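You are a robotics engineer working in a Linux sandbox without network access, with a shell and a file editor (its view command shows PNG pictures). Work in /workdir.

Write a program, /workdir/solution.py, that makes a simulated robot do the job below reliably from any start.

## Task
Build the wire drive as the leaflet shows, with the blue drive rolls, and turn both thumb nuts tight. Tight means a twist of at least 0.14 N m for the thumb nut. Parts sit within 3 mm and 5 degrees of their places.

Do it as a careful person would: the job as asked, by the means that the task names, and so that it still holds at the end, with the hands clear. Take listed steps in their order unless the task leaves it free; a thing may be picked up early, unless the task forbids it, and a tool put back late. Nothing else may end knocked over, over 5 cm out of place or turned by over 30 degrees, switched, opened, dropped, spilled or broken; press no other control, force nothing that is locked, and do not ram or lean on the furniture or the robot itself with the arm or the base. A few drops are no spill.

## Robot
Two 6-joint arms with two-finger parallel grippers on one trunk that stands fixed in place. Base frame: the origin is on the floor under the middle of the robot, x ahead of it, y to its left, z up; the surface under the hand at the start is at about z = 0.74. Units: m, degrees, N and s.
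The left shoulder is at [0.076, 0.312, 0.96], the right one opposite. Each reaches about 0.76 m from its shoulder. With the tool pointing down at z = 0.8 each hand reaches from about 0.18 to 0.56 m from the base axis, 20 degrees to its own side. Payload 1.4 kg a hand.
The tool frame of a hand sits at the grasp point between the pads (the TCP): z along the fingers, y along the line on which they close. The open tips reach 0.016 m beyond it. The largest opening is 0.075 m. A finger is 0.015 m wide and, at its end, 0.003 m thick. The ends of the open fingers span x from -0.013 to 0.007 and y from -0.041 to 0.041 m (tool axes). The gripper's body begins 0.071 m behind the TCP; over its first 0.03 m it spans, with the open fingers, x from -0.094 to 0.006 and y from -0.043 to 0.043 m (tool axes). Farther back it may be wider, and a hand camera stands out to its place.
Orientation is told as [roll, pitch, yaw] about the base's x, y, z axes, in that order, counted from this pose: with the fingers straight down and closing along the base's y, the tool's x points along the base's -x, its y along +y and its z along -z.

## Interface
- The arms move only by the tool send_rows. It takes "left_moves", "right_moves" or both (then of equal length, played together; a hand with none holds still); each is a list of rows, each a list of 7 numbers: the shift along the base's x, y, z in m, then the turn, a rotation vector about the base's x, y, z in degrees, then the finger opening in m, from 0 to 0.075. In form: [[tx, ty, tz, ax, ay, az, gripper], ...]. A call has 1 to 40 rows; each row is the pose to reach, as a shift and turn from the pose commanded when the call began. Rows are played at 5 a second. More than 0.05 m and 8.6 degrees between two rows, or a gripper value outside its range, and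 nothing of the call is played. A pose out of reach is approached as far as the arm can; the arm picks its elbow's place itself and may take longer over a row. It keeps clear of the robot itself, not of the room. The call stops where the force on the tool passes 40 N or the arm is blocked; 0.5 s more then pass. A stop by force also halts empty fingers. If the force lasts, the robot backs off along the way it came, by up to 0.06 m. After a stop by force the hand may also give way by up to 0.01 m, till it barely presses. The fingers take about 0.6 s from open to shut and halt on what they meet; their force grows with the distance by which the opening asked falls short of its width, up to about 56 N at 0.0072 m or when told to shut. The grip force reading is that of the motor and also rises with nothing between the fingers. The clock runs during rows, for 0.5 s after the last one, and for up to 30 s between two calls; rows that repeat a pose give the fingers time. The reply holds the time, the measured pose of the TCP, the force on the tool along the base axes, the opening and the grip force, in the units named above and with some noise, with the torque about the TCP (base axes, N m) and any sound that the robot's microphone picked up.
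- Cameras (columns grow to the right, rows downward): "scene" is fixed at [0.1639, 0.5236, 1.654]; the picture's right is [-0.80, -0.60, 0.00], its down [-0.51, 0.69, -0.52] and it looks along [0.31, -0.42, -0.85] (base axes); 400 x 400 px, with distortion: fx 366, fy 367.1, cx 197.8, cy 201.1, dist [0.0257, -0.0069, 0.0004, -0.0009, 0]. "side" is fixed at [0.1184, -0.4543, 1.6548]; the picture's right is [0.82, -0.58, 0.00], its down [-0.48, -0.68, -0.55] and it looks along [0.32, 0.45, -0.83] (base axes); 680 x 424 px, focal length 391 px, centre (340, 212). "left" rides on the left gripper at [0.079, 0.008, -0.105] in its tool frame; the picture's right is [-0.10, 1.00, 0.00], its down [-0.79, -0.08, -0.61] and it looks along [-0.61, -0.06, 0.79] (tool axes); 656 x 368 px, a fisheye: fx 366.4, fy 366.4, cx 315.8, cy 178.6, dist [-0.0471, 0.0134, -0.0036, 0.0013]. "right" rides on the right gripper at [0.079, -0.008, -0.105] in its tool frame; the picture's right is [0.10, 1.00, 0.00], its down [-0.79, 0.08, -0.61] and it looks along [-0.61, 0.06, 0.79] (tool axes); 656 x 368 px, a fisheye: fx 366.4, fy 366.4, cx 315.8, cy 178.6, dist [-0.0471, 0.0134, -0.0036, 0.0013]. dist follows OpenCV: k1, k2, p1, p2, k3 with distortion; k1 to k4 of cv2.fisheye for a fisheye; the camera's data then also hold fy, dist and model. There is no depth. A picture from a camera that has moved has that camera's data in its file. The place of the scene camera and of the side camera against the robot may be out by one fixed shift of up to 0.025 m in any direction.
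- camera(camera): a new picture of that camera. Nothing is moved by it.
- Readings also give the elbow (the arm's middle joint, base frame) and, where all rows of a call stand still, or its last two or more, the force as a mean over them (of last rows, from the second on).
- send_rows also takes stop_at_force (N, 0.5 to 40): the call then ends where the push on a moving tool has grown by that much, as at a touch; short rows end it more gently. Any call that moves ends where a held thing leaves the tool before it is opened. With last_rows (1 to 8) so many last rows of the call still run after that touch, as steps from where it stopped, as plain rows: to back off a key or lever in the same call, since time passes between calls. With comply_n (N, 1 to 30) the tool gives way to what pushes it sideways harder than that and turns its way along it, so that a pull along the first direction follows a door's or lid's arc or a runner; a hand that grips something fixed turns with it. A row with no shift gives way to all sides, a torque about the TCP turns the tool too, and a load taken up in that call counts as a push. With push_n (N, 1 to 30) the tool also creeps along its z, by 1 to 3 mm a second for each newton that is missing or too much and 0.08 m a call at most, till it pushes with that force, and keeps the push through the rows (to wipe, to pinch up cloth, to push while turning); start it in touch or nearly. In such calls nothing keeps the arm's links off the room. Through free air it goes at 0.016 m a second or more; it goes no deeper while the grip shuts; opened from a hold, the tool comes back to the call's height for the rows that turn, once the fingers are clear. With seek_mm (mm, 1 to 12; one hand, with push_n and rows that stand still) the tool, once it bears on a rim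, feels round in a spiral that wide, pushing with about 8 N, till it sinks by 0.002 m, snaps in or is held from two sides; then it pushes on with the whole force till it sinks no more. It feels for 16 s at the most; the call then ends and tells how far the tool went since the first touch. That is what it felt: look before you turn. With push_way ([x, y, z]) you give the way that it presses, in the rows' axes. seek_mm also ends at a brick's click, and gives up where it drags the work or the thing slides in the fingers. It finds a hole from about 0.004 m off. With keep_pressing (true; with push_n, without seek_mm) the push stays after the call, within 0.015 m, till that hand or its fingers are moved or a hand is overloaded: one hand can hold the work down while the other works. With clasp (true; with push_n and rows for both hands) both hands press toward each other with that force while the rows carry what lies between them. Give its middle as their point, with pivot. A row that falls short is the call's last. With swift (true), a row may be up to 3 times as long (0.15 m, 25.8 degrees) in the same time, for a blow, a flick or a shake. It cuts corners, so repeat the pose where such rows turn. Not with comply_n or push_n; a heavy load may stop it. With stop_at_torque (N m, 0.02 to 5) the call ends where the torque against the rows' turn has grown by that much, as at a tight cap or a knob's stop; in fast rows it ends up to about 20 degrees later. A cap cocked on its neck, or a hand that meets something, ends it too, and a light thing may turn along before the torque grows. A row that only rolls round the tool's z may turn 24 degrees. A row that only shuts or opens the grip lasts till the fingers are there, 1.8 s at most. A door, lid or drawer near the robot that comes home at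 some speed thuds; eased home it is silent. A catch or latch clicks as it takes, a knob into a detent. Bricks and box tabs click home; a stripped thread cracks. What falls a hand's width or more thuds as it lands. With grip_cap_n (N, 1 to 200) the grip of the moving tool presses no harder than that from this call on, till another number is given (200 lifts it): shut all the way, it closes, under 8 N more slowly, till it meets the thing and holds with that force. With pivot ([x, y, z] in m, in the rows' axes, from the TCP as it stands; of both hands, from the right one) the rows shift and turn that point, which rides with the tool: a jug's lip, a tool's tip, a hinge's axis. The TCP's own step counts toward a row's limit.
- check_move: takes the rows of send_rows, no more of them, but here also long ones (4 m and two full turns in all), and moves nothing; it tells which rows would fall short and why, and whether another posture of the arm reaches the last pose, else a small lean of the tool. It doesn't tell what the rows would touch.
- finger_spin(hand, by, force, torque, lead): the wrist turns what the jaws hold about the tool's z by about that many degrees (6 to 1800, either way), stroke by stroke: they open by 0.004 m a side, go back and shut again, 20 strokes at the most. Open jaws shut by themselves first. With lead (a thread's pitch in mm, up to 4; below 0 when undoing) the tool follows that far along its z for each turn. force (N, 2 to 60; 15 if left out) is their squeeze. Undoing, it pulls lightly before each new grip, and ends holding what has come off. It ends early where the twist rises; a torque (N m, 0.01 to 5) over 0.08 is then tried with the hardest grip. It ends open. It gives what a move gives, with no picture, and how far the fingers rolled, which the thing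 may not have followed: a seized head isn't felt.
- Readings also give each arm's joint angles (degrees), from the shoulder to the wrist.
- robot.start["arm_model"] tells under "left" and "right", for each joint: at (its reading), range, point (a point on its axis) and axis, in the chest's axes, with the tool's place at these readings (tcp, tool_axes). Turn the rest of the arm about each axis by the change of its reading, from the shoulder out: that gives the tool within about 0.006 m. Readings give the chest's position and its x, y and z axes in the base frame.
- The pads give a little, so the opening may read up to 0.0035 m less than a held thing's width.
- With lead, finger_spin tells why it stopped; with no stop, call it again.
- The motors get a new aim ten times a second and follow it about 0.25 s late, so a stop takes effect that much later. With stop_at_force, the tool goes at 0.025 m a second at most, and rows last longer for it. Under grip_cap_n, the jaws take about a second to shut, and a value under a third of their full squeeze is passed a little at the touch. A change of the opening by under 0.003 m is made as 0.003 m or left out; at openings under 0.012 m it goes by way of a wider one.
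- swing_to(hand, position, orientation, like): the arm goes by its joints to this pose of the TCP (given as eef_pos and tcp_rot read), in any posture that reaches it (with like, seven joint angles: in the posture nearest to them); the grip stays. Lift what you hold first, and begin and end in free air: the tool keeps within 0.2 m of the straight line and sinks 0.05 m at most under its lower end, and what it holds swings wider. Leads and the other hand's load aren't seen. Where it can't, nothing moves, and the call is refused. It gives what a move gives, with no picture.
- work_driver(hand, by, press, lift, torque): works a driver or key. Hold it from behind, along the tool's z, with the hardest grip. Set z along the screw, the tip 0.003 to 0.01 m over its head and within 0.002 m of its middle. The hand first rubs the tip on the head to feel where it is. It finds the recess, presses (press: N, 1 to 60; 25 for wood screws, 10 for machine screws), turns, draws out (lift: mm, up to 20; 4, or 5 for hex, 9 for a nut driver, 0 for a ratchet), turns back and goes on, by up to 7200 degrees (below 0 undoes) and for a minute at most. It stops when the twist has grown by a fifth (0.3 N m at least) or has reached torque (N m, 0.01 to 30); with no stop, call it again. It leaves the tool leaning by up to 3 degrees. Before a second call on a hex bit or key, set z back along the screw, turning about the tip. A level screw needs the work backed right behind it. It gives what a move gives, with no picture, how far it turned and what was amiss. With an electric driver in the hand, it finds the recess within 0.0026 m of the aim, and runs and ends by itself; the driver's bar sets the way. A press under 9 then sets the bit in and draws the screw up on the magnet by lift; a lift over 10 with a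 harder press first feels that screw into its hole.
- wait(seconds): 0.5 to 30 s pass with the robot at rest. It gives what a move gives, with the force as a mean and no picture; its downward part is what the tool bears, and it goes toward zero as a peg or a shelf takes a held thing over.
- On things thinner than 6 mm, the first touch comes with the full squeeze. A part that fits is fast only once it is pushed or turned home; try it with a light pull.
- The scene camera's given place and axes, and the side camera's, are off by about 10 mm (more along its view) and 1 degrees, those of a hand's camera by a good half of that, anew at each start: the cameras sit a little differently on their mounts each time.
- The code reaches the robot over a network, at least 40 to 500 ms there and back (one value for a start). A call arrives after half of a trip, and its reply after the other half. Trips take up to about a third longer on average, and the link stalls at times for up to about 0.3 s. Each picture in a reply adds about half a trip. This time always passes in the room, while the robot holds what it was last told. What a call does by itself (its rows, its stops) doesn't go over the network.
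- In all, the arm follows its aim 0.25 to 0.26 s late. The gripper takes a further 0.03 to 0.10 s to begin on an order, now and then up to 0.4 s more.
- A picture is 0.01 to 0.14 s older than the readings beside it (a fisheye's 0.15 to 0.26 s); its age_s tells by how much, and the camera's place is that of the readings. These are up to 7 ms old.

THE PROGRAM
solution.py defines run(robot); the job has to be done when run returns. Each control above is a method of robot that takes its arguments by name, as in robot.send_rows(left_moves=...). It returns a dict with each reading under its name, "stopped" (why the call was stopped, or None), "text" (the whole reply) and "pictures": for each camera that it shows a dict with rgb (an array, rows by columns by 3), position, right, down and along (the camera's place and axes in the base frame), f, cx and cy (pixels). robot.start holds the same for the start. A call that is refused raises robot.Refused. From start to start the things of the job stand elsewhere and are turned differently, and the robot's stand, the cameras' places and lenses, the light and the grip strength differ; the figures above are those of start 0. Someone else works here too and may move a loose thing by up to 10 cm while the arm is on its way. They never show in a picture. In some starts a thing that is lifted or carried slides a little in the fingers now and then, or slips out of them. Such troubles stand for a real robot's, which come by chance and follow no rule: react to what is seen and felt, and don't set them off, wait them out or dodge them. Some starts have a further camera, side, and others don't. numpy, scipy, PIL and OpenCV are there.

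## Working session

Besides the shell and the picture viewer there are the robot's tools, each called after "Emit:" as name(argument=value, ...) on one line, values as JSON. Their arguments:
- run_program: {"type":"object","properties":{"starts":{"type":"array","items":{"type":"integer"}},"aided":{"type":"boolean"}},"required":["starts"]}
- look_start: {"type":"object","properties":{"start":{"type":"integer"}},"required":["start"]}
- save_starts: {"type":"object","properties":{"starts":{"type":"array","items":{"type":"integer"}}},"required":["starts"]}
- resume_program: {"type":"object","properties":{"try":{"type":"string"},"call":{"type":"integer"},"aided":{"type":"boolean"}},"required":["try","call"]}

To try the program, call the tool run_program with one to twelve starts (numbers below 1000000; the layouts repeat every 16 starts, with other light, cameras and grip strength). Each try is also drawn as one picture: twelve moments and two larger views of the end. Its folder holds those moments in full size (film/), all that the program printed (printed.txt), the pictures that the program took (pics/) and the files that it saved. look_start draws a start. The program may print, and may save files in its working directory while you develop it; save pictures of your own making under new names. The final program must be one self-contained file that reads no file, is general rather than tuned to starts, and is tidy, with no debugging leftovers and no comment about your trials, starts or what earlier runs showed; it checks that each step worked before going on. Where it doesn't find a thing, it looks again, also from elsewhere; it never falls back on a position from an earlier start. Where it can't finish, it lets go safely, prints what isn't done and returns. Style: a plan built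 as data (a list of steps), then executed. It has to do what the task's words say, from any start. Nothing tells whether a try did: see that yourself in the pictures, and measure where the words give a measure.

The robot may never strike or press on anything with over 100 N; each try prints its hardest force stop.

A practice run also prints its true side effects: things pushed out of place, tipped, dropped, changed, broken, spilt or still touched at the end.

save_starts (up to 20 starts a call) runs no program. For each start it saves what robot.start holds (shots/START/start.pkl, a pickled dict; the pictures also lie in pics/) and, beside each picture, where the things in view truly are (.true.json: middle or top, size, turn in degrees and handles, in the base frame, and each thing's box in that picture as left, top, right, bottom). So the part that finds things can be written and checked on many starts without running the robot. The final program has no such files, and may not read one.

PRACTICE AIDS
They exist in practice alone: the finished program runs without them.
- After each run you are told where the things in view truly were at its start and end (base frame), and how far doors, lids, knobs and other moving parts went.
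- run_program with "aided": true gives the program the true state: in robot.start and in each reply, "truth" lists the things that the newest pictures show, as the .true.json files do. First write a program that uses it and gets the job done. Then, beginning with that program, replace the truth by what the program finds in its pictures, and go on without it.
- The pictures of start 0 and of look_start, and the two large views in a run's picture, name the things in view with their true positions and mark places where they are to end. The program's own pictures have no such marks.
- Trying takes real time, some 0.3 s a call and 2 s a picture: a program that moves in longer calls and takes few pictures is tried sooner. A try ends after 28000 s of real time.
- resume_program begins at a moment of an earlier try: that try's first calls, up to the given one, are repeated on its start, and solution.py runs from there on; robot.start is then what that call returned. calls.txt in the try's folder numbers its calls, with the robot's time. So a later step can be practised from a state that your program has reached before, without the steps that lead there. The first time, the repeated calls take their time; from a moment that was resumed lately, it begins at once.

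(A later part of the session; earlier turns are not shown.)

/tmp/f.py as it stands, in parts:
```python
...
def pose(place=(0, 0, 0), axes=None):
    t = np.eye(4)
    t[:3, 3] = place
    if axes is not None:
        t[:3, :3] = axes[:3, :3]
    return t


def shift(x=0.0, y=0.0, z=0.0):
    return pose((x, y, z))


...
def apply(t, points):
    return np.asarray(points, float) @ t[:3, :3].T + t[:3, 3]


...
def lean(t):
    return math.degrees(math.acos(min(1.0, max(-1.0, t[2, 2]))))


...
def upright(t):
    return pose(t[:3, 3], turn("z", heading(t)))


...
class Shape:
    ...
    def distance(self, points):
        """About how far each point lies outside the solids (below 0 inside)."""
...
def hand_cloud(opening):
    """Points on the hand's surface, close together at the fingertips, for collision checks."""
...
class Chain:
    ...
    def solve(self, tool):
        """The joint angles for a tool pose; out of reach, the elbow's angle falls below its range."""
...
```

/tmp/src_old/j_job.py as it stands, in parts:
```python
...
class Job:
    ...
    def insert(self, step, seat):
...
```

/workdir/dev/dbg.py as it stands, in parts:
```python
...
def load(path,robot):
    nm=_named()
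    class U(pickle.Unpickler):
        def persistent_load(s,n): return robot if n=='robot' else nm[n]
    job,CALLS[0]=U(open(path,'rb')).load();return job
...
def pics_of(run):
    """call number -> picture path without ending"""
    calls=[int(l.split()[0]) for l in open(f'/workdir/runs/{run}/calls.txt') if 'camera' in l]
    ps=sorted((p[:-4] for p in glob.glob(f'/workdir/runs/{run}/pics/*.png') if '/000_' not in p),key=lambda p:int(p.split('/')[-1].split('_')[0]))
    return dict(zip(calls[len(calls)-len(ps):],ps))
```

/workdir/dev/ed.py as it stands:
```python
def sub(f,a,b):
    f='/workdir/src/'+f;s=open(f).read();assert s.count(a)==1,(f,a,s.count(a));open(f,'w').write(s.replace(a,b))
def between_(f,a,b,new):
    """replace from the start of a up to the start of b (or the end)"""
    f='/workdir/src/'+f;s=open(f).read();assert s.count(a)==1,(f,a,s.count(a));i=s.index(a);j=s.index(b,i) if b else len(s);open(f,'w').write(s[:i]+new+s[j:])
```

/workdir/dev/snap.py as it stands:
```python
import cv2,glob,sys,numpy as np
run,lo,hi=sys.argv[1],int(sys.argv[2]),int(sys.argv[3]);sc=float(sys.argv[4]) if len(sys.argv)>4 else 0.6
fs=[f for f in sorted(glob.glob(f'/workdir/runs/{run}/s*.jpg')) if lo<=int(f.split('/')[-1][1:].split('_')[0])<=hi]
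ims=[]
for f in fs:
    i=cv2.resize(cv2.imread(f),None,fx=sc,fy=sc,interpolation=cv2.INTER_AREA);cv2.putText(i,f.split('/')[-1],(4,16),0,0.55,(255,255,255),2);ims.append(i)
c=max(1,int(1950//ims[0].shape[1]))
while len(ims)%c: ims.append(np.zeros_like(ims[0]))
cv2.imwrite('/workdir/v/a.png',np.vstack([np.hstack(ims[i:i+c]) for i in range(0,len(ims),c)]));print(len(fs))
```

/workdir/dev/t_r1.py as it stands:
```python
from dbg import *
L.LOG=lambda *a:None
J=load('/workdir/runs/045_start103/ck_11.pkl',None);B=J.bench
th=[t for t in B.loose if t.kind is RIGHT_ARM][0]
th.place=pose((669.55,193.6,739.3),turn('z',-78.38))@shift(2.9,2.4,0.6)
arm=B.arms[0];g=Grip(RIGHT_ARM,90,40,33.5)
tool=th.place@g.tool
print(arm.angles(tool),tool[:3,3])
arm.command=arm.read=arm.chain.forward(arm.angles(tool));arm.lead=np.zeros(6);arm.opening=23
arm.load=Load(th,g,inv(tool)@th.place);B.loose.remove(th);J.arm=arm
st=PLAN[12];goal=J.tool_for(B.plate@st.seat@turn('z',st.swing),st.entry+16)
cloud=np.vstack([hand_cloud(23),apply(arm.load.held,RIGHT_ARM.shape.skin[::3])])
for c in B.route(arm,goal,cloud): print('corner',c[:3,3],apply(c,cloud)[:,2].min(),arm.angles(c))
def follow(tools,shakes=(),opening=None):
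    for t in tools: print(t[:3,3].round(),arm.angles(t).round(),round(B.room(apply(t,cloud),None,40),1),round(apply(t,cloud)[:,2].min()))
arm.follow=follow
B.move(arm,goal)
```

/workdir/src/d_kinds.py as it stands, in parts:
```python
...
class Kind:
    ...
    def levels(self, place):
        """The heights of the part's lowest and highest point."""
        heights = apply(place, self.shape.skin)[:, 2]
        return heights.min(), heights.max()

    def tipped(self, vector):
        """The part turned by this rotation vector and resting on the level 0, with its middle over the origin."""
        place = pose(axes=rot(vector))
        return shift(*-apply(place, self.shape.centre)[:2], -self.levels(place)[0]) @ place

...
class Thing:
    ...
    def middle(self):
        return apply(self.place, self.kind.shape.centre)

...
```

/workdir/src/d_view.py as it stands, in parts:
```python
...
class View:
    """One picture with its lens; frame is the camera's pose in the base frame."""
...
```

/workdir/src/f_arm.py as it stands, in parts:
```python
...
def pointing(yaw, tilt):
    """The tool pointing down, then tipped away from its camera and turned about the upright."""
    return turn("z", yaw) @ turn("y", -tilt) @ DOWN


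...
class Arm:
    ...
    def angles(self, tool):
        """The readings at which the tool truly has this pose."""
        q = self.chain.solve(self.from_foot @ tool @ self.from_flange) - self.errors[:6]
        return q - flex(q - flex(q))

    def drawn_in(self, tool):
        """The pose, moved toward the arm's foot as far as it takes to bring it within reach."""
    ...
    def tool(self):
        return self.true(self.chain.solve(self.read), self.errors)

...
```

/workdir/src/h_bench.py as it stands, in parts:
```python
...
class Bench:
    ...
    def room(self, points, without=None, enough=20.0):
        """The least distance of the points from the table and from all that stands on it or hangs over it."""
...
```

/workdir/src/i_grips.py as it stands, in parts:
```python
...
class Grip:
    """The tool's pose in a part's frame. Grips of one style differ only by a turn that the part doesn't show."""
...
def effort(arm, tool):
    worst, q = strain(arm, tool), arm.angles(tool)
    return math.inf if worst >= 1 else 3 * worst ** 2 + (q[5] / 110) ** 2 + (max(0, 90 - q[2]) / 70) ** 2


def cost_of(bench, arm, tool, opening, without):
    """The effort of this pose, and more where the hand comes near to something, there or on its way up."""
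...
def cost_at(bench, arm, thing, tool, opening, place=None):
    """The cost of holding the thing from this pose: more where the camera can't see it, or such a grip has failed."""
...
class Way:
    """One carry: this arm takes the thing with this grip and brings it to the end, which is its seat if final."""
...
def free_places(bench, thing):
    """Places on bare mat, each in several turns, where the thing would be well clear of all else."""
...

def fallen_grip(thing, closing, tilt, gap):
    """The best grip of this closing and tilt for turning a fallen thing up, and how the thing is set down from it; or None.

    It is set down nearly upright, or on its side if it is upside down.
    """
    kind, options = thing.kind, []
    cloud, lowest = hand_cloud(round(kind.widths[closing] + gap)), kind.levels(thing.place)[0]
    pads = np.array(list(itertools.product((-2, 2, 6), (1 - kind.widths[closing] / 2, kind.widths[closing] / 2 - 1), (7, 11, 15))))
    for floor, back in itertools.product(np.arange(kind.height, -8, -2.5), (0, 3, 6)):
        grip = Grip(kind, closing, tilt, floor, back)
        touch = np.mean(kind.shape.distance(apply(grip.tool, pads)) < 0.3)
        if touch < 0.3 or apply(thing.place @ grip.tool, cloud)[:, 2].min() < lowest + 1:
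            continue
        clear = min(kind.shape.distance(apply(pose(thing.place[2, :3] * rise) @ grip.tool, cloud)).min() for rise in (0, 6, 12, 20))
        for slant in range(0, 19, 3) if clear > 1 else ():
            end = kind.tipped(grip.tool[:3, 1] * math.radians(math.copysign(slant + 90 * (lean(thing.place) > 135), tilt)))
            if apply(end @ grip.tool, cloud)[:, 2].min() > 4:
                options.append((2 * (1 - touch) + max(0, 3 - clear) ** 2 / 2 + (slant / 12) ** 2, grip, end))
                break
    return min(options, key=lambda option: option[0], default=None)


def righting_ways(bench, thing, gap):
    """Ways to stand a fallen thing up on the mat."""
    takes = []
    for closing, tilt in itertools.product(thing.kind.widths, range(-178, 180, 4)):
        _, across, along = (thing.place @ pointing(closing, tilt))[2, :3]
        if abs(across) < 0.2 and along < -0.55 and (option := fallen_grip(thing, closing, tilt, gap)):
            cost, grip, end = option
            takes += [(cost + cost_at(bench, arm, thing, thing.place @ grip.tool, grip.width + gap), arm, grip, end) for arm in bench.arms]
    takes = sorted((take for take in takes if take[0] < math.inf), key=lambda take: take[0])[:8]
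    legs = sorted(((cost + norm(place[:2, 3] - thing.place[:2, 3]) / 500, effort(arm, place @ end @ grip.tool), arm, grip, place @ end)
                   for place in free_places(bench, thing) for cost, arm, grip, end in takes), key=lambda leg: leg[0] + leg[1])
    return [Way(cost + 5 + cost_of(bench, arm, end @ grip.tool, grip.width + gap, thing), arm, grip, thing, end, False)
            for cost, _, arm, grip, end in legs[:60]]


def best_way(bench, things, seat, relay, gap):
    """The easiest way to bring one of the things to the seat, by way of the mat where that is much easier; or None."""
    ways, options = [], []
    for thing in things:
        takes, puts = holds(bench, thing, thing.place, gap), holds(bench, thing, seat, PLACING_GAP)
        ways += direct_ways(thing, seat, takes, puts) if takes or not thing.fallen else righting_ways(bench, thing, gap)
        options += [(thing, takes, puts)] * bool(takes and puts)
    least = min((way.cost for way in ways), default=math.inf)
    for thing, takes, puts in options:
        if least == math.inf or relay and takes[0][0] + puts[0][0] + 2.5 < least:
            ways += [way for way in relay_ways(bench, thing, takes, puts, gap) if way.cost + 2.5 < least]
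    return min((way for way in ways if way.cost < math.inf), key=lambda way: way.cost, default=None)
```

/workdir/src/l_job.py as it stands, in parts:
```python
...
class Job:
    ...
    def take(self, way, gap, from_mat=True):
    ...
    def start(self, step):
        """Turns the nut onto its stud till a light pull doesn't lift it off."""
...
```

```bash
cd /workdir/dev; awk '/^\[562/,/^\[584/' ../runs/045_start103/out.txt | cut -c1-200; cat > t_r2.py <<'E'
from dbg import *
L.LOG=lambda *a:None
J=load('/workdir/runs/045_start103/ck_13.pkl',None);B=J.bench
P=pics_of('045_start103');arm=B.arms[1]
d=pickle.load(open('/workdir/shots/7/start.pkl','rb'))
for c in (568,574,576,578):
    j=json.load(open(P[c]+'.json'));print(c,P[c],{k:v for k,v in j.items() if k in('position','age_s')})
    j['rgb']=np.zeros((368,656,3),np.uint8);v=View(j)
    given=inv(arm.lens.frame)  # frame was set to the nominal mount
    read=v.given@inv(arm.lens.frame);print(read[:3,3],arm.chain.solve(read))
th=[t for t in B.loose if t.kind is TENSIONER][0];g=Grip(TENSIONER,90,28,15.7);t=th.place@g.tool
print(t[:3,3],arm.angles(t),arm.angles(arm.drawn_in(shift(z=25)@t)))
E
python3 t_r2.py
```

```text
[562 1309s] INSPECT left tensioner 0.49 [ 0.02 -0.26  0.45  0.09 -0.01  0.19]
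[562 1309s] DONE 13 fit left tensioner real 2361 cpu 139
[562 1309s] WAY right tensioner [ 661. -254.] right 3.88 tilt 28 closing 90 15.7 
[567 1326s] rest 4.2 0.3 0.2
[568 1326s] confirm tensioner 0.98 0.35 [14.  2.]
[568 1326s] spot tensioner 30 0.56 [-8.44  8.08  1.99  0.86  1.17 -0.31]
   !! 569 send_rows stopped in row 17 (right hand): the force on the tool passed its limit at 40 N (the readings are from after the stop); the commanded pose is now the measured one ['stops so far: 1,
fit right tensioner: the right arm stopped short: stopped in row 17 (right hand): the force on the tool passed its limit at 40 N (the readings are from after the stop); the commanded pose is now the m
[569 1330s] WAY right tensioner [ 672. -250.] right 2.80 tilt 32 closing 120 11.0 RELAY [ 391. -105.] lean 0>0
[573 1342s] rest 4.8 0.2 0.1
[574 1342s] confirm tensioner 0.74 0.55 [-4. -4.]
[574 1342s] spot tensioner 30 0.59 [ 5.68 -2.63  0.53 -0.29 -0.57  1.  ]
[575 1347s] settled right [ 0.46 -0.03  0.45 -0.23  1.18 -0.31] [-0.14  0.23 -0.52  0.34 -0.42  0.1 ] 53.18
[576 1347s] spot tensioner 16 0.59 [-0.3  -2.21 -0.98 -0.18 -0.02  0.07]
[576 1347s] at grasp [-4.23 -2.45 -1.  ]
[577 1351s] settled right [ 0.42 -0.24  0.71 -0.17  1.05 -0.32] [-0.14  0.23 -0.52  0.34 -0.42  0.1 ] 54.57
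[578 1351s] spot tensioner 16 0.62 [ 0.29 -0.3  -0.09 -0.26  0.03  0.03]
[578 1351s] at grasp [-1.96 -0.31  0.58]
[579 1352s] closed 16.00 16.20
[583 1361s] sight 0.55 [ 0.25 -0.51  0.34 -1.94 -0.68  0.73] slid 0.56 plate [-0.31 -1.15 -1.24] 
[584 1365s] settled right [ 0.98  0.74  0.9  -0.94  1.68  0.17] [-0.14  0.23 -0.52  0.34 -0.42  0.1 ] 131.87
568 /workdir/runs/045_start103/pics/624_right {'position': [0.5438, -0.2032, 0.843], 'age_s': 0.248}
[ 657.43 -246.15  791.63] [  6.7   73.73  32.28  47.34 103.18  30.42]
574 /workdir/runs/045_start103/pics/630_right {'position': [0.5474, -0.2582, 0.8387], 'age_s': 0.244}
[ 672.33 -239.96  800.55] [ 5.06 66.73 46.8  30.84 88.72  2.78]
576 /workdir/runs/045_start103/pics/632_right {'position': [0.545, -0.2664, 0.8197], 'age_s': 0.223}
[ 670.44 -245.33  784.81] [ 4.36 65.43 53.67 23.85 87.53  1.25]
578 /workdir/runs/045_start103/pics/634_right {'position': [0.5434, -0.2641, 0.8173], 'age_s': 0.243}
[ 668.91 -242.98  782.72] [ 4.63 65.04 55.01 22.75 87.72  1.4 ]
[ 656.4  -251.91  775.07] [  7.19  73.88  34.8   42.43 103.62  30.74] [  7.17  73.29  30.31  47.52 103.61  30.73]
```

```bash
cd /workdir; grep "settled right" runs/045_start103/out.txt | cut -c1-200; echo; grep "settled left" runs/045_start103/out.txt | cut -c1-200 | tail -8;  sed -n '562,575p' runs/045_start103/calls.txt
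```

```text
[182 406s] settled right [-0.01  0.06  0.06 -0.06 -0.06 -0.09] [ 0.   -0.2  -0.12  0.    0.    0.  ] 87.34
[189 420s] settled right [-0.03  0.32 -0.34  0.41 -0.15  0.02] [-0.   -0.18 -0.1  -0.02 -0.02 -0.03] 48.62
[191 424s] settled right [ 0.03 -0.28  0.07  0.01 -0.04  0.05] [-0.01 -0.07 -0.22  0.12 -0.07 -0.03] 52.08
[204 459s] settled right [-0.05  0.2   0.2  -0.12 -0.04  0.07] [-0.   -0.16 -0.19  0.13 -0.09 -0.01] 106.47
[206 463s] settled right [-0.2   0.15  0.01 -0.09 -0.17  0.03] [-0.02 -0.09 -0.12  0.08 -0.1   0.02] 106.99
[213 476s] settled right [ 0.13 -0.    0.24  0.15  0.06 -0.12] [-0.09 -0.04 -0.12  0.05 -0.16  0.03] 55.66
[215 480s] settled right [ 0.02 -0.17 -0.26  0.72 -0.04  0.4 ] [-0.04 -0.04 -0.04  0.1  -0.14 -0.02] 58.32
[292 674s] settled right [-0.25  0.73 -0.52 -0.03 -0.48 -0.15] [-0.04 -0.1  -0.13  0.28 -0.15  0.12] 144.11
[294 677s] settled right [-0.23  0.67 -0.32 -0.27 -0.36 -0.42] [-0.13  0.07 -0.3   0.27 -0.32  0.07] 143.85
[301 691s] settled right [ 0.13  1.09 -1.48  1.01  0.11 -0.09] [-0.21  0.25 -0.41  0.17 -0.44 -0.08] 53.59
[303 694s] settled right [ 0.06  0.47 -1.54  1.77  0.    0.03] [-0.21  0.25 -0.41  0.17 -0.44 -0.08] 56.19
[314 724s] settled right [-0.01  0.54 -1.04  0.49 -0.02  0.15] [-0.21  0.25 -0.41  0.17 -0.44 -0.08] 55.26
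[528 1227s] settled right [ 0.29  0.72 -1.22  0.64  0.22  0.39] [-0.21  0.25 -0.41  0.17 -0.44 -0.08] 65.29
[535 1241s] settled right [ 0.2  -0.06 -0.32  0.48  0.07  0.5 ] [-0.21  0.25 -0.41  0.17 -0.44 -0.08] 133.97
[575 1347s] settled right [ 0.46 -0.03  0.45 -0.23  1.18 -0.31] [-0.14  0.23 -0.52  0.34 -0.42  0.1 ] 53.18
[577 1351s] settled right [ 0.42 -0.24  0.71 -0.17  1.05 -0.32] [-0.14  0.23 -0.52  0.34 -0.42  0.1 ] 54.57
[584 1365s] settled right [ 0.98  0.74  0.9  -0.94  1.68  0.17] [-0.14  0.23 -0.52  0.34 -0.42  0.1 ] 131.87
[593 1389s] settled right [ 0.75  0.96  0.3  -0.11  0.87  0.03] [-0.14  0.23 -0.52  0.34 -0.42  0.1 ] 123.17
[595 1393s] settled right [ 0.51  0.88  0.22 -0.48  0.75  0.13] [ 0.04  0.4  -0.42  0.3  -0.25  0.11] 124.17
[597 1397s] settled right [ 0.45  0.73  0.08 -0.15  0.62  0.22] [ 0.21  0.58 -0.34  0.14 -0.07  0.15] 124.08
[604 1411s] settled right [-0.09 -0.1   0.03  0.52  0.08  0.04] [ 0.37  0.75 -0.31  0.08  0.1   0.23] 63.07
[606 1415s] settled right [-0.13 -0.24  0.32  0.01  0.04 -0.16] [ 0.34  0.72 -0.3   0.26  0.13  0.24] 64.54

[480 1104s] settled left [-0.06 -0.15 -0.22 -0.1  -0.21  0.03] [ 0.03 -0.21  0.19 -0.1   0.02  0.11] 72.59
[502 1151s] settled left [ 0.02  0.08  0.3  -0.38  0.17 -0.05] [ 0.   -0.27  0.11 -0.13 -0.05  0.12] 33.96
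[504 1155s] settled left [-0.02  0.51 -1.1   1.08 -0.    0.08] [ 0.01 -0.24  0.22 -0.27  0.01  0.11] 35.61
[511 1169s] settled left [-0.05  0.67 -1.11  0.72 -0.01  0.04] [ 0.01 -0.24  0.22 -0.27  0.01  0.11] 36.13
[513 1174s] settled left [ 0.07  0.34 -1.17  0.76  0.06  0.11] [ 0.01 -0.24  0.22 -0.27  0.01  0.11] 40.06
[545 1272s] settled left [-0.04  0.15 -0.37  0.31 -0.06 -0.24] [ 0.01 -0.24  0.22 -0.27  0.01  0.11] 75.66
[552 1286s] settled left [ 0.01  0.34 -0.31  0.6   0.15  0.2 ] [-0.   -0.19  0.09 -0.16 -0.01  0.02] 74.48
[554 1290s] settled left [ 0.   -0.13 -0.1   0.12 -0.13 -0.08] [ 0.   -0.07 -0.02  0.02  0.04  0.09] 75.96
562 1309.2 s camera
563 1316.7 s send_rows
564 1322.0 s send_rows
565 1323.1 s wait
566 1324.5 s wait
567 1325.6 s wait
568 1325.8 s camera
569 1330.0 s send_rows
570 1338.6 s send_rows
571 1339.7 s wait
572 1341.1 s wait
573 1342.2 s wait
574 1342.3 s camera
575 1347.3 s send_rows
```

```bash
cd /workdir; python3 dev/snap.py 045_start103 568 578 0.7
```

```text
4
```

View /workdir/v/a.png

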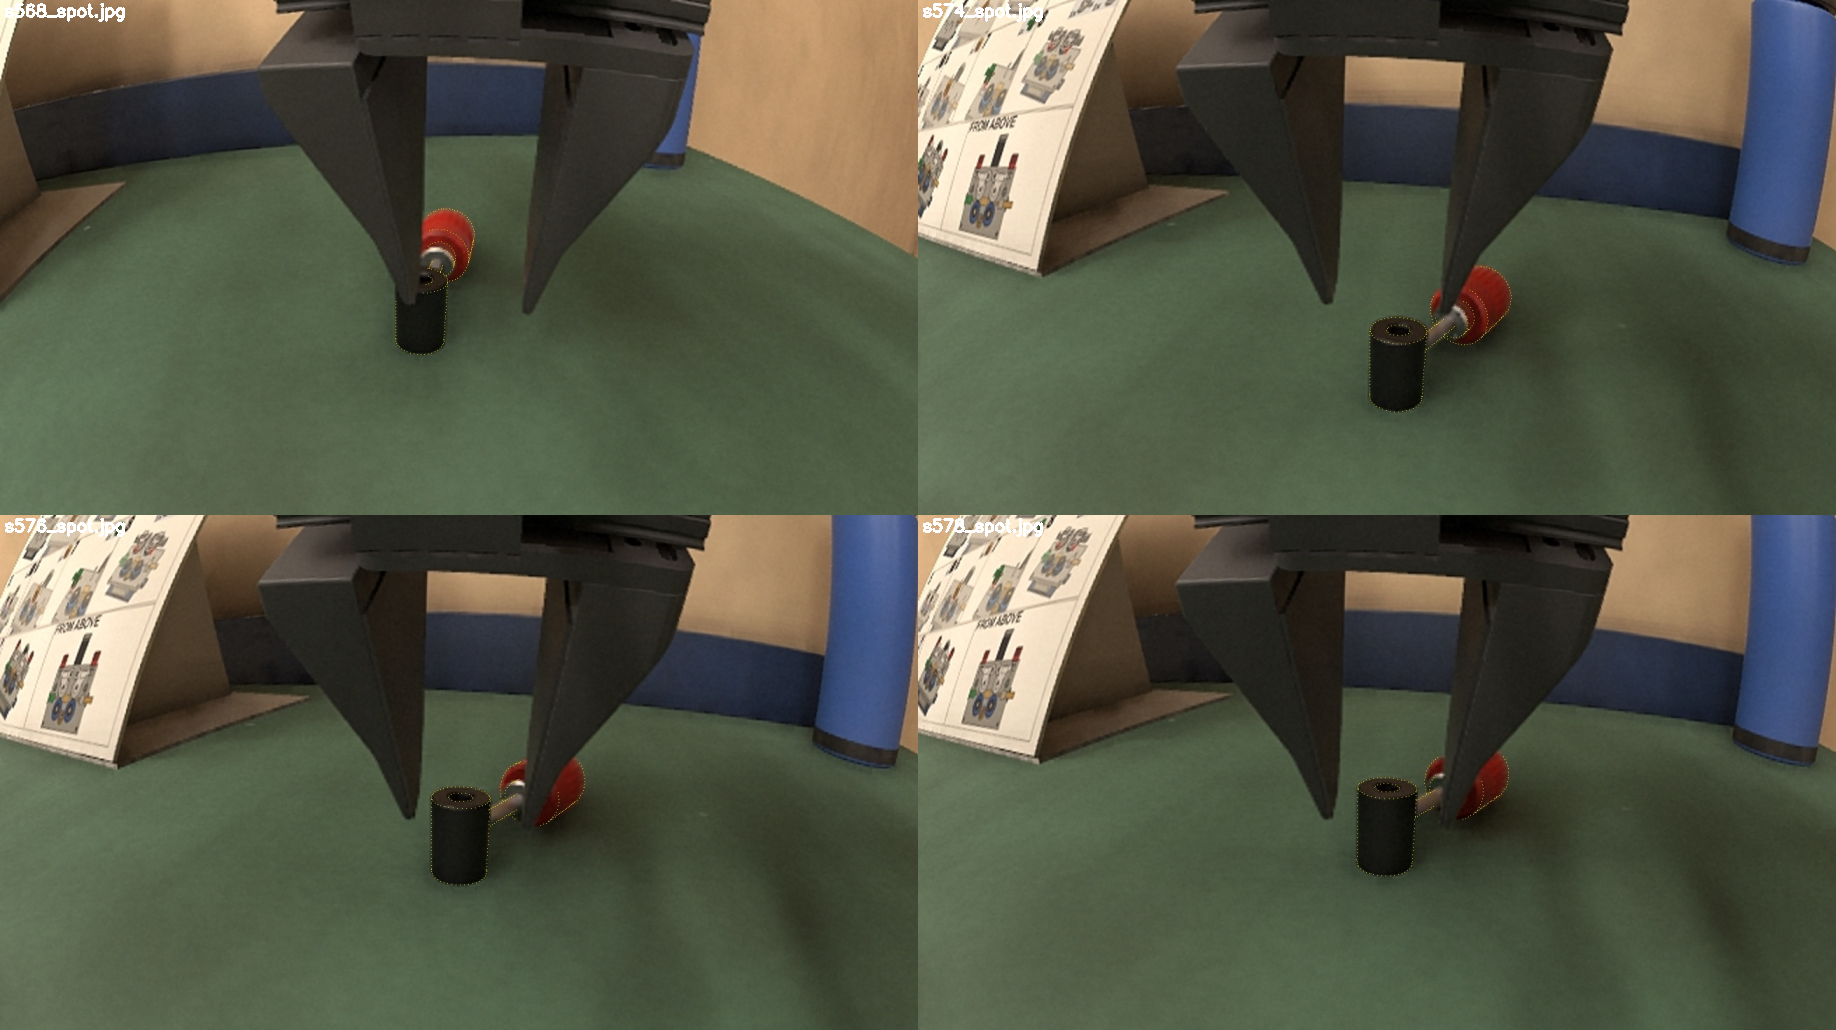

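```bash
cd /workdir/dev; cat >> t_r1.py <<'E'
cam=np.array([(79 + x, y, -105 + z) for x in np.linspace(-16,16,5) for y in np.linspace(-24,24,7) for z in np.linspace(-16,16,5)])
print('camera',apply(inv(B.plate)@tool,(79,0,-105)),B.room(apply(tool,cam),None,60))
for n,t in B.fitted.items(): print(n,t.kind.shape.distance(apply(inv(B.plate@t.place)@tool,cam)).min().round(1),t.kind.shape.distance(apply(inv(B.plate@t.place)@tool,hand_cloud(38))).min().round(1))
E
python3 t_r1.py | tail -14; cd ..; python3 - <<'E'
import cv2,numpy as np
a=cv2.imread('/workdir/runs/045_start103/film/01_44s.png');b=cv2.imread('/workdir/runs/045_start103/film/11_1441s.png');c=cv2.imread('/workdir/runs/045_start103/film/05_302s.png');print(a.shape)
s=cv2.imread('/workdir/start0/pics/000_side.png');print(s.shape)
cv2.imwrite('/workdir/v/a.png',np.hstack([cv2.resize(x,None,fx=650/x.shape[0],fy=650/x.shape[0],interpolation=cv2.INTER_CUBIC) for x in (a[a.shape[0]//10:a.shape[0]*6//10,a.shape[1]*4//10:a.shape[1]*9//10],b[:a.shape[0]*4//10,a.shape[1]*6//10:],c[a.shape[0]*25//100:a.shape[0]*65//100,a.shape[1]*4//10:a.shape[1]*8//10])]))
E
```

```text
[538.   0. 890.] [ 36.  51.  57.  41. 116.  33.] 18.4 838
[538.   0. 888.] [ 36.  51.  57.  41. 116.  33.] 16.2 836
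[538.   0. 888.] [ 36.  51.  57.  41. 116.  33.] 16.2 836
camera [-93.91  44.05  31.03] -0.513484029044033
small gear 80.8 80.8
left large gear 46.2 46.2
right large gear 91.4 91.4
left blue roll 40.9 40.9
right blue roll 88.7 88.7
left thumb nut 45.6 45.6
right thumb nut 94.5 94.5
middle guide 53.7 53.7
inlet guide 14.1 14.1
left pressure arm -1.5 1.1
(400, 640, 3)
(424, 680, 3)
```

View /workdir/v/a.png

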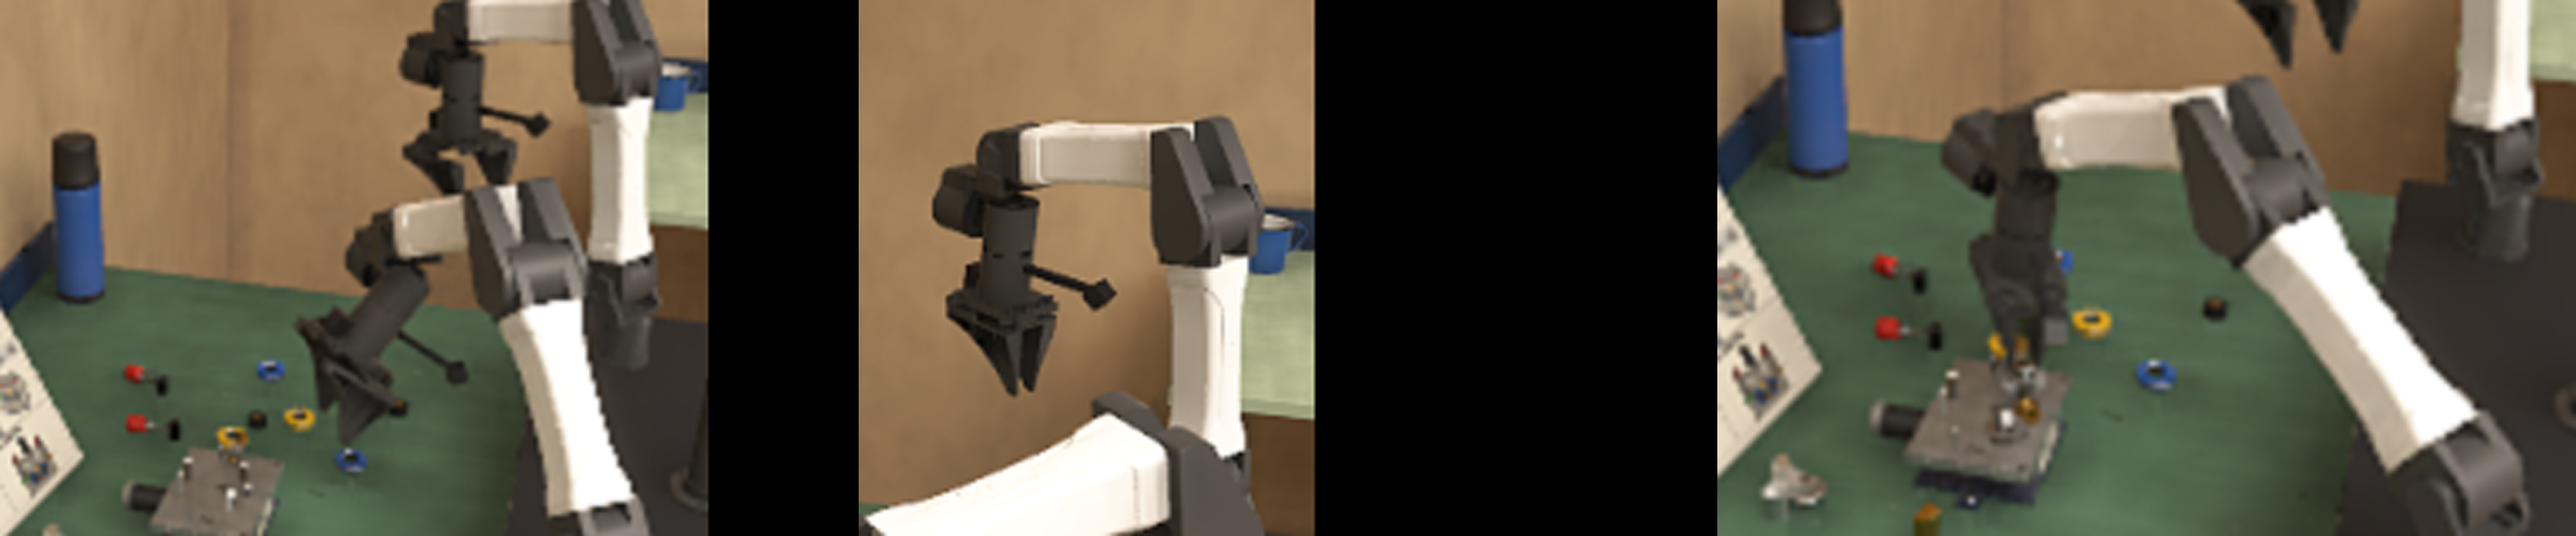

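```bash
cd /workdir; grep -E "settled|!!|at grasp|felt" runs/045_start109/out.txt | cut -c1-150 | awk '/^\[1[89]|^\[2[0-2]|^\[4[0-9]|^\[5[7-9]|^\[[67]|!!/'
```

```text
[187 391s] settled right [-0.01  0.35 -0.05  0.03  0.02  0.02] [ 0.   -0.2  -0.12  0.    0.    0.  ] 82.76
[188 391s] at grasp [-1.09  1.5  -3.06]
[189 394s] settled right [ 0.07  0.1   0.1   0.02 -0.06  0.1 ] [-0.   -0.08 -0.14  0.01  0.01  0.01] 82.37
[190 394s] at grasp [-0.94 -0.35  0.03]
   !! 192 send_rows stopped in row 7 (right hand): the held thing left the tool; the commanded pose is now the measured one []
[205 430s] settled right [ 0.02  0.08 -0.12  0.15  0.01 -0.09] [ 0.02 -0.05 -0.1   0.02 -0.01  0.04] 84.97
[206 430s] at grasp [ 0.52 -1.16 -1.  ]
[212 443s] settled right [-0.04  0.18  0.01 -0.11 -0.05 -0.07] [ 0.03 -0.02 -0.14  0.07 -0.01  0.01] 47.57
[214 447s] settled right [-0.04 -0.05 -0.23  0.11 -0.12  0.24] [ 0.01  0.05 -0.14  0.03 -0.03 -0.02] 52.60
[214 447s] felt from [-3.56 -0.21 14.27]
[215 455s] felt to 0.00 11.70 [-0.98 -0.28 10.99]
[217 459s] settled right [ 0.06  0.   -0.18 -0.16  0.07 -0.06] [-0.    0.03 -0.22  0.07 -0.07  0.07] 47.12
[219 463s] settled right [-0.05 -0.47 -0.02  0.09 -0.12 -0.01] [ 0.02  0.03 -0.28  0.02 -0.05  0.05] 51.97
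[219 463s] felt from [-3.43  0.2  11.41]
[220 472s] felt to 0.11 11.70 [0.09 0.69 4.73]
   !! 298 send_rows stopped in row 5 (left hand): the torque grew by the amount asked; the commanded pose is now the measured one []
   !! 365 send_rows stopped in row 13 (left hand): the torque grew by the amount asked; the commanded pose is now the measured one []
   !! 383 send_rows stopped in row 8 (left hand): the torque grew by the amount asked; the commanded pose is now the measured one []
[404 915s] settled left [ 0.17 -0.01  0.09 -0.66  0.34 -0.56] [-0.08 -0.04  0.09  0.02 -0.13 -0.11] 119.07
[405 915s] at grasp [1.24 1.4  0.89]
   !! 407 send_rows stopped in row 21 (left hand): the held thing left the tool; the commanded pose is now the measured one []
[426 969s] settled left [ 0.02  0.03 -0.33  0.08 -0.06  0.38] [-0.02 -0.04  0.13 -0.15 -0.01 -0.28] 144.47
[427 969s] at grasp [ 2.06 -0.58 -0.83]
[428 973s] settled left [ 0.04  0.06 -0.17  0.61  0.11  0.14] [-0.01 -0.03  0.01 -0.12 -0.03 -0.15] 144.39
[429 973s] at grasp [-2.98 -0.59  0.68]
[430 976s] settled left [-0.02 -0.1  -0.16  0.14  0.05  0.15] [ 0.   -0.01 -0.05  0.05  0.01 -0.1 ] 144.52
[431 976s] at grasp [ 2.05 -0.25  0.03]
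[432 980s] settled left [-0.02 -0.   -0.1   0.04 -0.23 -0.13] [-0.01 -0.04 -0.11  0.1   0.02 -0.05] 144.66
[433 980s] at grasp [-0.03  0.68 -0.22]
[439 994s] settled left [-0.   -0.21 -0.22  0.08 -0.01  0.03] [-0.01 -0.04 -0.14  0.11 -0.06 -0.09] 98.39
[462 1048s] settled left [ 0.08  0.17  0.12 -0.09  0.04  0.32] [-0.02 -0.11 -0.22  0.14 -0.06 -0.08] 121.30
[463 1048s] at grasp [ 0.18 -1.26 -1.15]
[469 1062s] settled left [ 0.01  0.2   0.15  0.13  0.06 -0.1 ] [ 0.01 -0.05 -0.18  0.11 -0.05  0.03] 112.42
[478 1083s] settled left [-0.01 -0.16  0.25 -0.4   0.16  0.15] [ 0.02  0.02 -0.12  0.16 -0.03 -0.01] 127.50
[479 1083s] at grasp [ 2.13 -0.85 -0.57]
[480 1086s] settled left [-0.14  0.08 -0.28  0.08  0.07  0.12] [ 0.01 -0.04 -0.04  0.02  0.03  0.04] 127.94
[481 1086s] at grasp [ 1.34  0.76 -0.46]
[487 1102s] settled left [-0.08  0.21 -0.19  0.26 -0.24 -0.17] [-0.04 -0.01 -0.13  0.04  0.05  0.09] 60.89
[489 1105s] settled left [ 0.03 -0.12 -0.2   0.23 -0.04  0.12] [-0.06  0.07 -0.2   0.13 -0.03  0.03] 63.67
[489 1105s] felt from [-3.27  0.5   8.62]
[490 1113s] felt to 0.00 6.50 [-0.47  0.55  0.1 ]
[575 1313s] settled right [ 0.28  1.46 -2.4   2.24  0.31 -0.26] [-0.   -0.07 -0.13  0.16 -0.18 -0.01] 74.29
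[576 1313s] at grasp [-2.11  0.25 -3.8 ]
[577 1316s] settled right [ 0.26  1.57 -2.53  2.1   0.17 -0.34] [-0.   -0.07 -0.13  0.16 -0.18 -0.01] 74.43
[578 1316s] at grasp [-0.02 -0.02 -2.37]
[579 1320s] settled right [ 0.38  1.36 -2.28  1.99  0.33 -0.37] [-0.   -0.07 -0.13  0.16 -0.18 -0.01] 74.01
[580 1320s] at grasp [ 0.28 -1.36 -1.95]
[581 1324s] settled right [ 0.27  1.35 -2.34  2.2   0.23 -0.29] [-0.   -0.07 -0.13  0.16 -0.18 -0.01] 74.08
[582 1324s] at grasp [-0.61 -0.27 -1.41]
   !! 584 send_rows stopped in row 9 (right hand): the held thing left the tool; the commanded pose is now the measured one []
[601 1374s] settled right [-0.01  0.31 -0.12 -0.1   0.22  0.19] [-0.   -0.07 -0.13  0.16 -0.18 -0.01] 41.68
[602 1374s] at grasp [-2.64 -1.22 -1.95]
[603 1377s] settled right [ 0.02  0.06 -0.15 -0.01  0.25  0.02] [-0.    0.04 -0.18  0.13 -0.1   0.06] 41.60
[604 1377s] at grasp [0.86 0.16 0.75]
[610 1392s] settled right [-0.01  0.03  0.16  0.11  0.03 -0.1 ] [ 0.    0.06 -0.23  0.13 -0.02  0.07] 146.83
[620 1426s] settled left [-0.25  0.25 -0.39 -0.14 -0.63 -0.45] [ 0.02 -0.12 -0.31  0.48  0.07  0.11] 81.51
[621 1426s] at grasp [ 2.01  0.77 -0.94]
[622 1430s] settled left [-0.18  0.14  0.22 -0.34 -0.48 -0.33] [-0.06 -0.03 -0.45  0.43 -0.11 -0.05] 80.41
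[623 1430s] at grasp [-1.25 -1.26 -1.19]
[629 1444s] settled left [-0.02  0.46 -0.4   0.57 -0.13  0.04] [-0.13  0.02 -0.37  0.31 -0.27 -0.17] 79.92
[631 1448s] settled left [-0.04  0.15 -0.41  0.56 -0.34 -0.09] [-0.13  0.18 -0.51  0.48 -0.32 -0.15] 81.33
[631 1448s] felt from [-2.4   0.79 24.75]
[632 1457s] felt to 0.00 21.00 [-1.02 -0.91 13.76]
[645 1491s] settled right [ 0.02  0.03  0.06 -0.08 -0.14 -0.15] [-0.    0.07 -0.18  0.16 -0.01  0.03] 74.44
[646 1491s] at grasp [-2.2   0.71 -1.32]
[647 1495s] settled right [-0.12 -0.01 -0.04  0.03 -0.13  0.1 ] [ 0.01  0.08 -0.15  0.14 -0.06 -0.02] 73.73
[648 1495s] at grasp [-0.54  0.06  0.77]
   !! 650 send_rows stopped in row 18 (right hand): the held thing left the tool; the commanded pose is now the measured one ['heard: thud']
[673 1554s] settled right [ 0.02 -0.04  0.14 -0.3  -0.15  0.14] [-0.04  0.08 -0.17  0.15 -0.1   0.01] 120.25
[674 1554s] at grasp [-0.82 -0.35 -1.35]
[698 1616s] settled left [ 0.31  1.03 -1.6   1.69  1.2   0.36] [-0.15  0.23 -0.65  0.66 -0.44 -0.18] 58.30
[699 1616s] at grasp [-1.77  0.27 -0.51]
[705 1631s] settled left [-0.21 -0.27  0.12  1.31 -0.56  0.16] [-0.15  0.23 -0.65  0.66 -0.44 -0.18] 111.89
[723 1674s] settled right [-0.09  0.02  0.13 -0.09 -0.07 -0.18] [-0.03  0.06 -0.12  0.04 -0.15  0.06] 118.69
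[724 1674s] at grasp [-1.22  0.2  -0.84]
[730 1687s] settled right [ 0.09  0.   -0.43  0.48  0.29  0.32] [-0.06  0.07 -0.07  0.01 -0.18 -0.  ] 55.05
[732 1691s] settled right [ 0.05 -0.35 -0.02  0.37  0.13 -0.07] [-0.03  0.07 -0.22  0.18 -0.08  0.11] 57.15
[732 1691s] felt from [-2.18  0.02 22.07]
[733 1700s] felt to 0.00 21.00 [-1.88  0.93 14.13]
```

```bash
cd /workdir; cp -r src bak/src_3; cat dev/ed.py; cat > /tmp/e1.py <<'E'
import sys; sys.path.insert(0,'/workdir/dev')
from ed import *
between_('i_grips.py','def fallen_grip(thing','def best_way(', '''def fallen_grips(thing, closing, tilt, gap):
    """The grips of this closing and tilt whose pads get hold of a fallen thing, as (cost, grip), best first."""
    kind, options = thing.kind, []
    cloud, lowest = hand_cloud(round(kind.widths[closing] + gap)), kind.levels(thing.place)[0]
    pads = np.array(list(itertools.product((-2, 2, 6), (1 - kind.widths[closing] / 2, kind.widths[closing] / 2 - 1), (7, 11, 15))))
    for floor, back in itertools.product(np.arange(kind.height, -8, -2.5), (0, 3, 6)):
        grip = Grip(kind, closing, tilt, floor, back)
        touch = np.mean(kind.shape.distance(apply(grip.tool, pads)) < 0.3)
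        if touch >= 0.3 and apply(thing.place @ grip.tool, cloud)[:, 2].min() > lowest + 1:
            clear = min(kind.shape.distance(apply(pose(thing.place[2, :3] * rise) @ grip.tool, cloud)).min() for rise in (0, 6, 12, 20))
            options += [(2 * (1 - touch) + max(0, 3 - clear) ** 2 / 2, grip)] * bool(clear > 1)
    return sorted(options, key=lambda option: option[0])


def turned_up(thing, grips, gap):
    """The ways to set a fallen thing down from these grips, as (cost, grip, pose): nearly upright, or on its side if it is upside down."""
    for (cost, grip), slant in itertools.product(grips, range(0, 19, 3)):
        end = thing.kind.tipped(grip.tool[:3, 1] * math.radians(math.copysign(slant + 90 * (lean(thing.place) > 135), grip.tilt)))
        if apply(end @ grip.tool, hand_cloud(round(grip.width + gap)))[:, 2].min() > 4:
            yield cost + (slant / 12) ** 2, grip, end


def righting_ways(bench, thing, relay, gap):
    """Ways to stand a fallen thing up on the mat; or to lay it elsewhere first, where that is much easier."""
    def takes(options):
        found = [(cost + cost_at(bench, arm, thing, thing.place @ grip.tool, grip.width + gap), arm, grip, end)
                 for cost, grip, end in options for arm in bench.arms]
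        return sorted((take for take in found if take[0] < math.inf), key=lambda take: take[0])[:8]

    def carries(options, ahead):
        legs = sorted(((cost + later + norm(place[:2, 3] - thing.place[:2, 3]) / 500, effort(arm, place @ end @ grip.tool), arm, grip, place @ end)
                       for place, later in zip(places, ahead) for cost, arm, grip, end in options), key=lambda leg: leg[0] + leg[1])
        return [Way(cost + 5 + cost_of(bench, arm, end @ grip.tool, grip.width + gap, thing), arm, grip, thing, end, False)
                for cost, _, arm, grip, end in legs[:60]]

    places, turns, moves = free_places(bench, thing), [], []
    lying = inv(pose((*thing.middle[:2], thing.kind.levels(thing.place)[0]), upright(thing.place))) @ thing.place
    for closing, tilt in itertools.product(thing.kind.widths, range(-178, 180, 4)):
        _, across, along = (thing.place @ pointing(closing, tilt))[2, :3]
        if abs(across) < 0.2 and along < -0.55:
            grips = fallen_grips(thing, closing, tilt, gap)
            moves += [(cost, grip, lying) for cost, grip in grips[:1]]
            turns += sorted(turned_up(thing, grips[:6], gap), key=lambda option: option[0])[:1]
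    ways = carries(takes(turns), np.zeros(len(places)))
    if min((way.cost for way in ways), default=math.inf) > (13 if relay else 1e6):
        turns = sorted(turns, key=lambda option: option[0])[:6]
        ahead = [min(((cost + effort(arm, place @ lying @ grip.tool), cost, arm, grip) for cost, grip, _ in turns for arm in bench.arms),
                     key=lambda option: option[0], default=(math.inf,) * 4) for place in places]
        ahead = [math.inf if guess > 6 else 3 + cost + cost_of(bench, arm, place @ lying @ grip.tool, grip.width + gap, thing)
                 for place, (guess, cost, arm, grip) in zip(places, ahead)]
        ways += carries(takes(moves), ahead)
    return ways


''')
sub('i_grips.py','righting_ways(bench, thing, gap)\n        options','righting_ways(bench, thing, relay, gap)\n        options')
E
python3 /tmp/e1.py; grep -n "def best_way" -A6 src/i_grips.py; cd dev; (timeout 500 python3 t_fall.py 1 8 MIDDLE_GUIDE > ../v/f1.txt 2>&1 &) ; timeout 500 python3 t_fall.py 1 8 TENSIONER NUT; cat ../v/f1.txt
```

```text
def sub(f,a,b):
    f='/workdir/src/'+f;s=open(f).read();assert s.count(a)==1,(f,a,s.count(a));open(f,'w').write(s.replace(a,b))
def between_(f,a,b,new):
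    """replace from the start of a up to the start of b (or the end)"""
    f='/workdir/src/'+f;s=open(f).read();assert s.count(a)==1,(f,a,s.count(a));i=s.index(a);j=s.index(b,i) if b else len(s);open(f,'w').write(s[:i]+new+s[j:])
180:def best_way(bench, things, seat, relay, gap):
181-    """The easiest way to bring one of the things to the seat, by way of the mat where that is much easier; or None."""
182-    ways, options = [], []
183-    for thing in things:
184-        takes, puts = holds(bench, thing, thing.place, gap), holds(bench, thing, seat, PLACING_GAP)
185-        ways += direct_ways(thing, seat, takes, puts) if takes or not thing.fallen else righting_ways(bench, thing, relay, gap)
186-        options += [(thing, takes, puts)] * bool(takes and puts)
tensioner (1, -0.08, 0) 11.3s NONE(7 613,-64) NONE(13 567,-37) 13.6[t94 f19 l90] NONE(7 605,-75) 13.5[t122 f24 l90] NONE(2 607,-67) NONE(10 595,-64) 15.9[t106 f21 l90]
thumb nut (0, 1, 0) 6.2s 9.9[t106 f7 l90] 9.8[t110 f7 l90] 13.8[t106 f7 l90g] 9.2[t-50 f2 l18] 10.4[t118 f7 l90] 11.9[t-58 f-0 l90] 8.2[t-50 f2 l18] 7.9[t-42 f2 l12]
middle guide (0, 1, 0) 4.8s 10.9[t-54 f16 l12g] 5.7[t-42 f14 l3] 10.9[t138 f34 l90] 8.8[t-66 f19 l90] 10.1[t-82 f21 l90] NONE(0 480,164) 8.9[t-42 f14 l3] 9.1[t138 f34 l90]
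middle guide (1, 0, 0) 5.0s 9.6[t74 f21 l18] 7.8[t-54 f19 l12] 8.8[t-78 f21 l90] 5.6[t-38 f16 l0] 10.1[t52 f20 l0] NONE(3 443,142) NONE(3 470,143) NONE(15 446,137)
```

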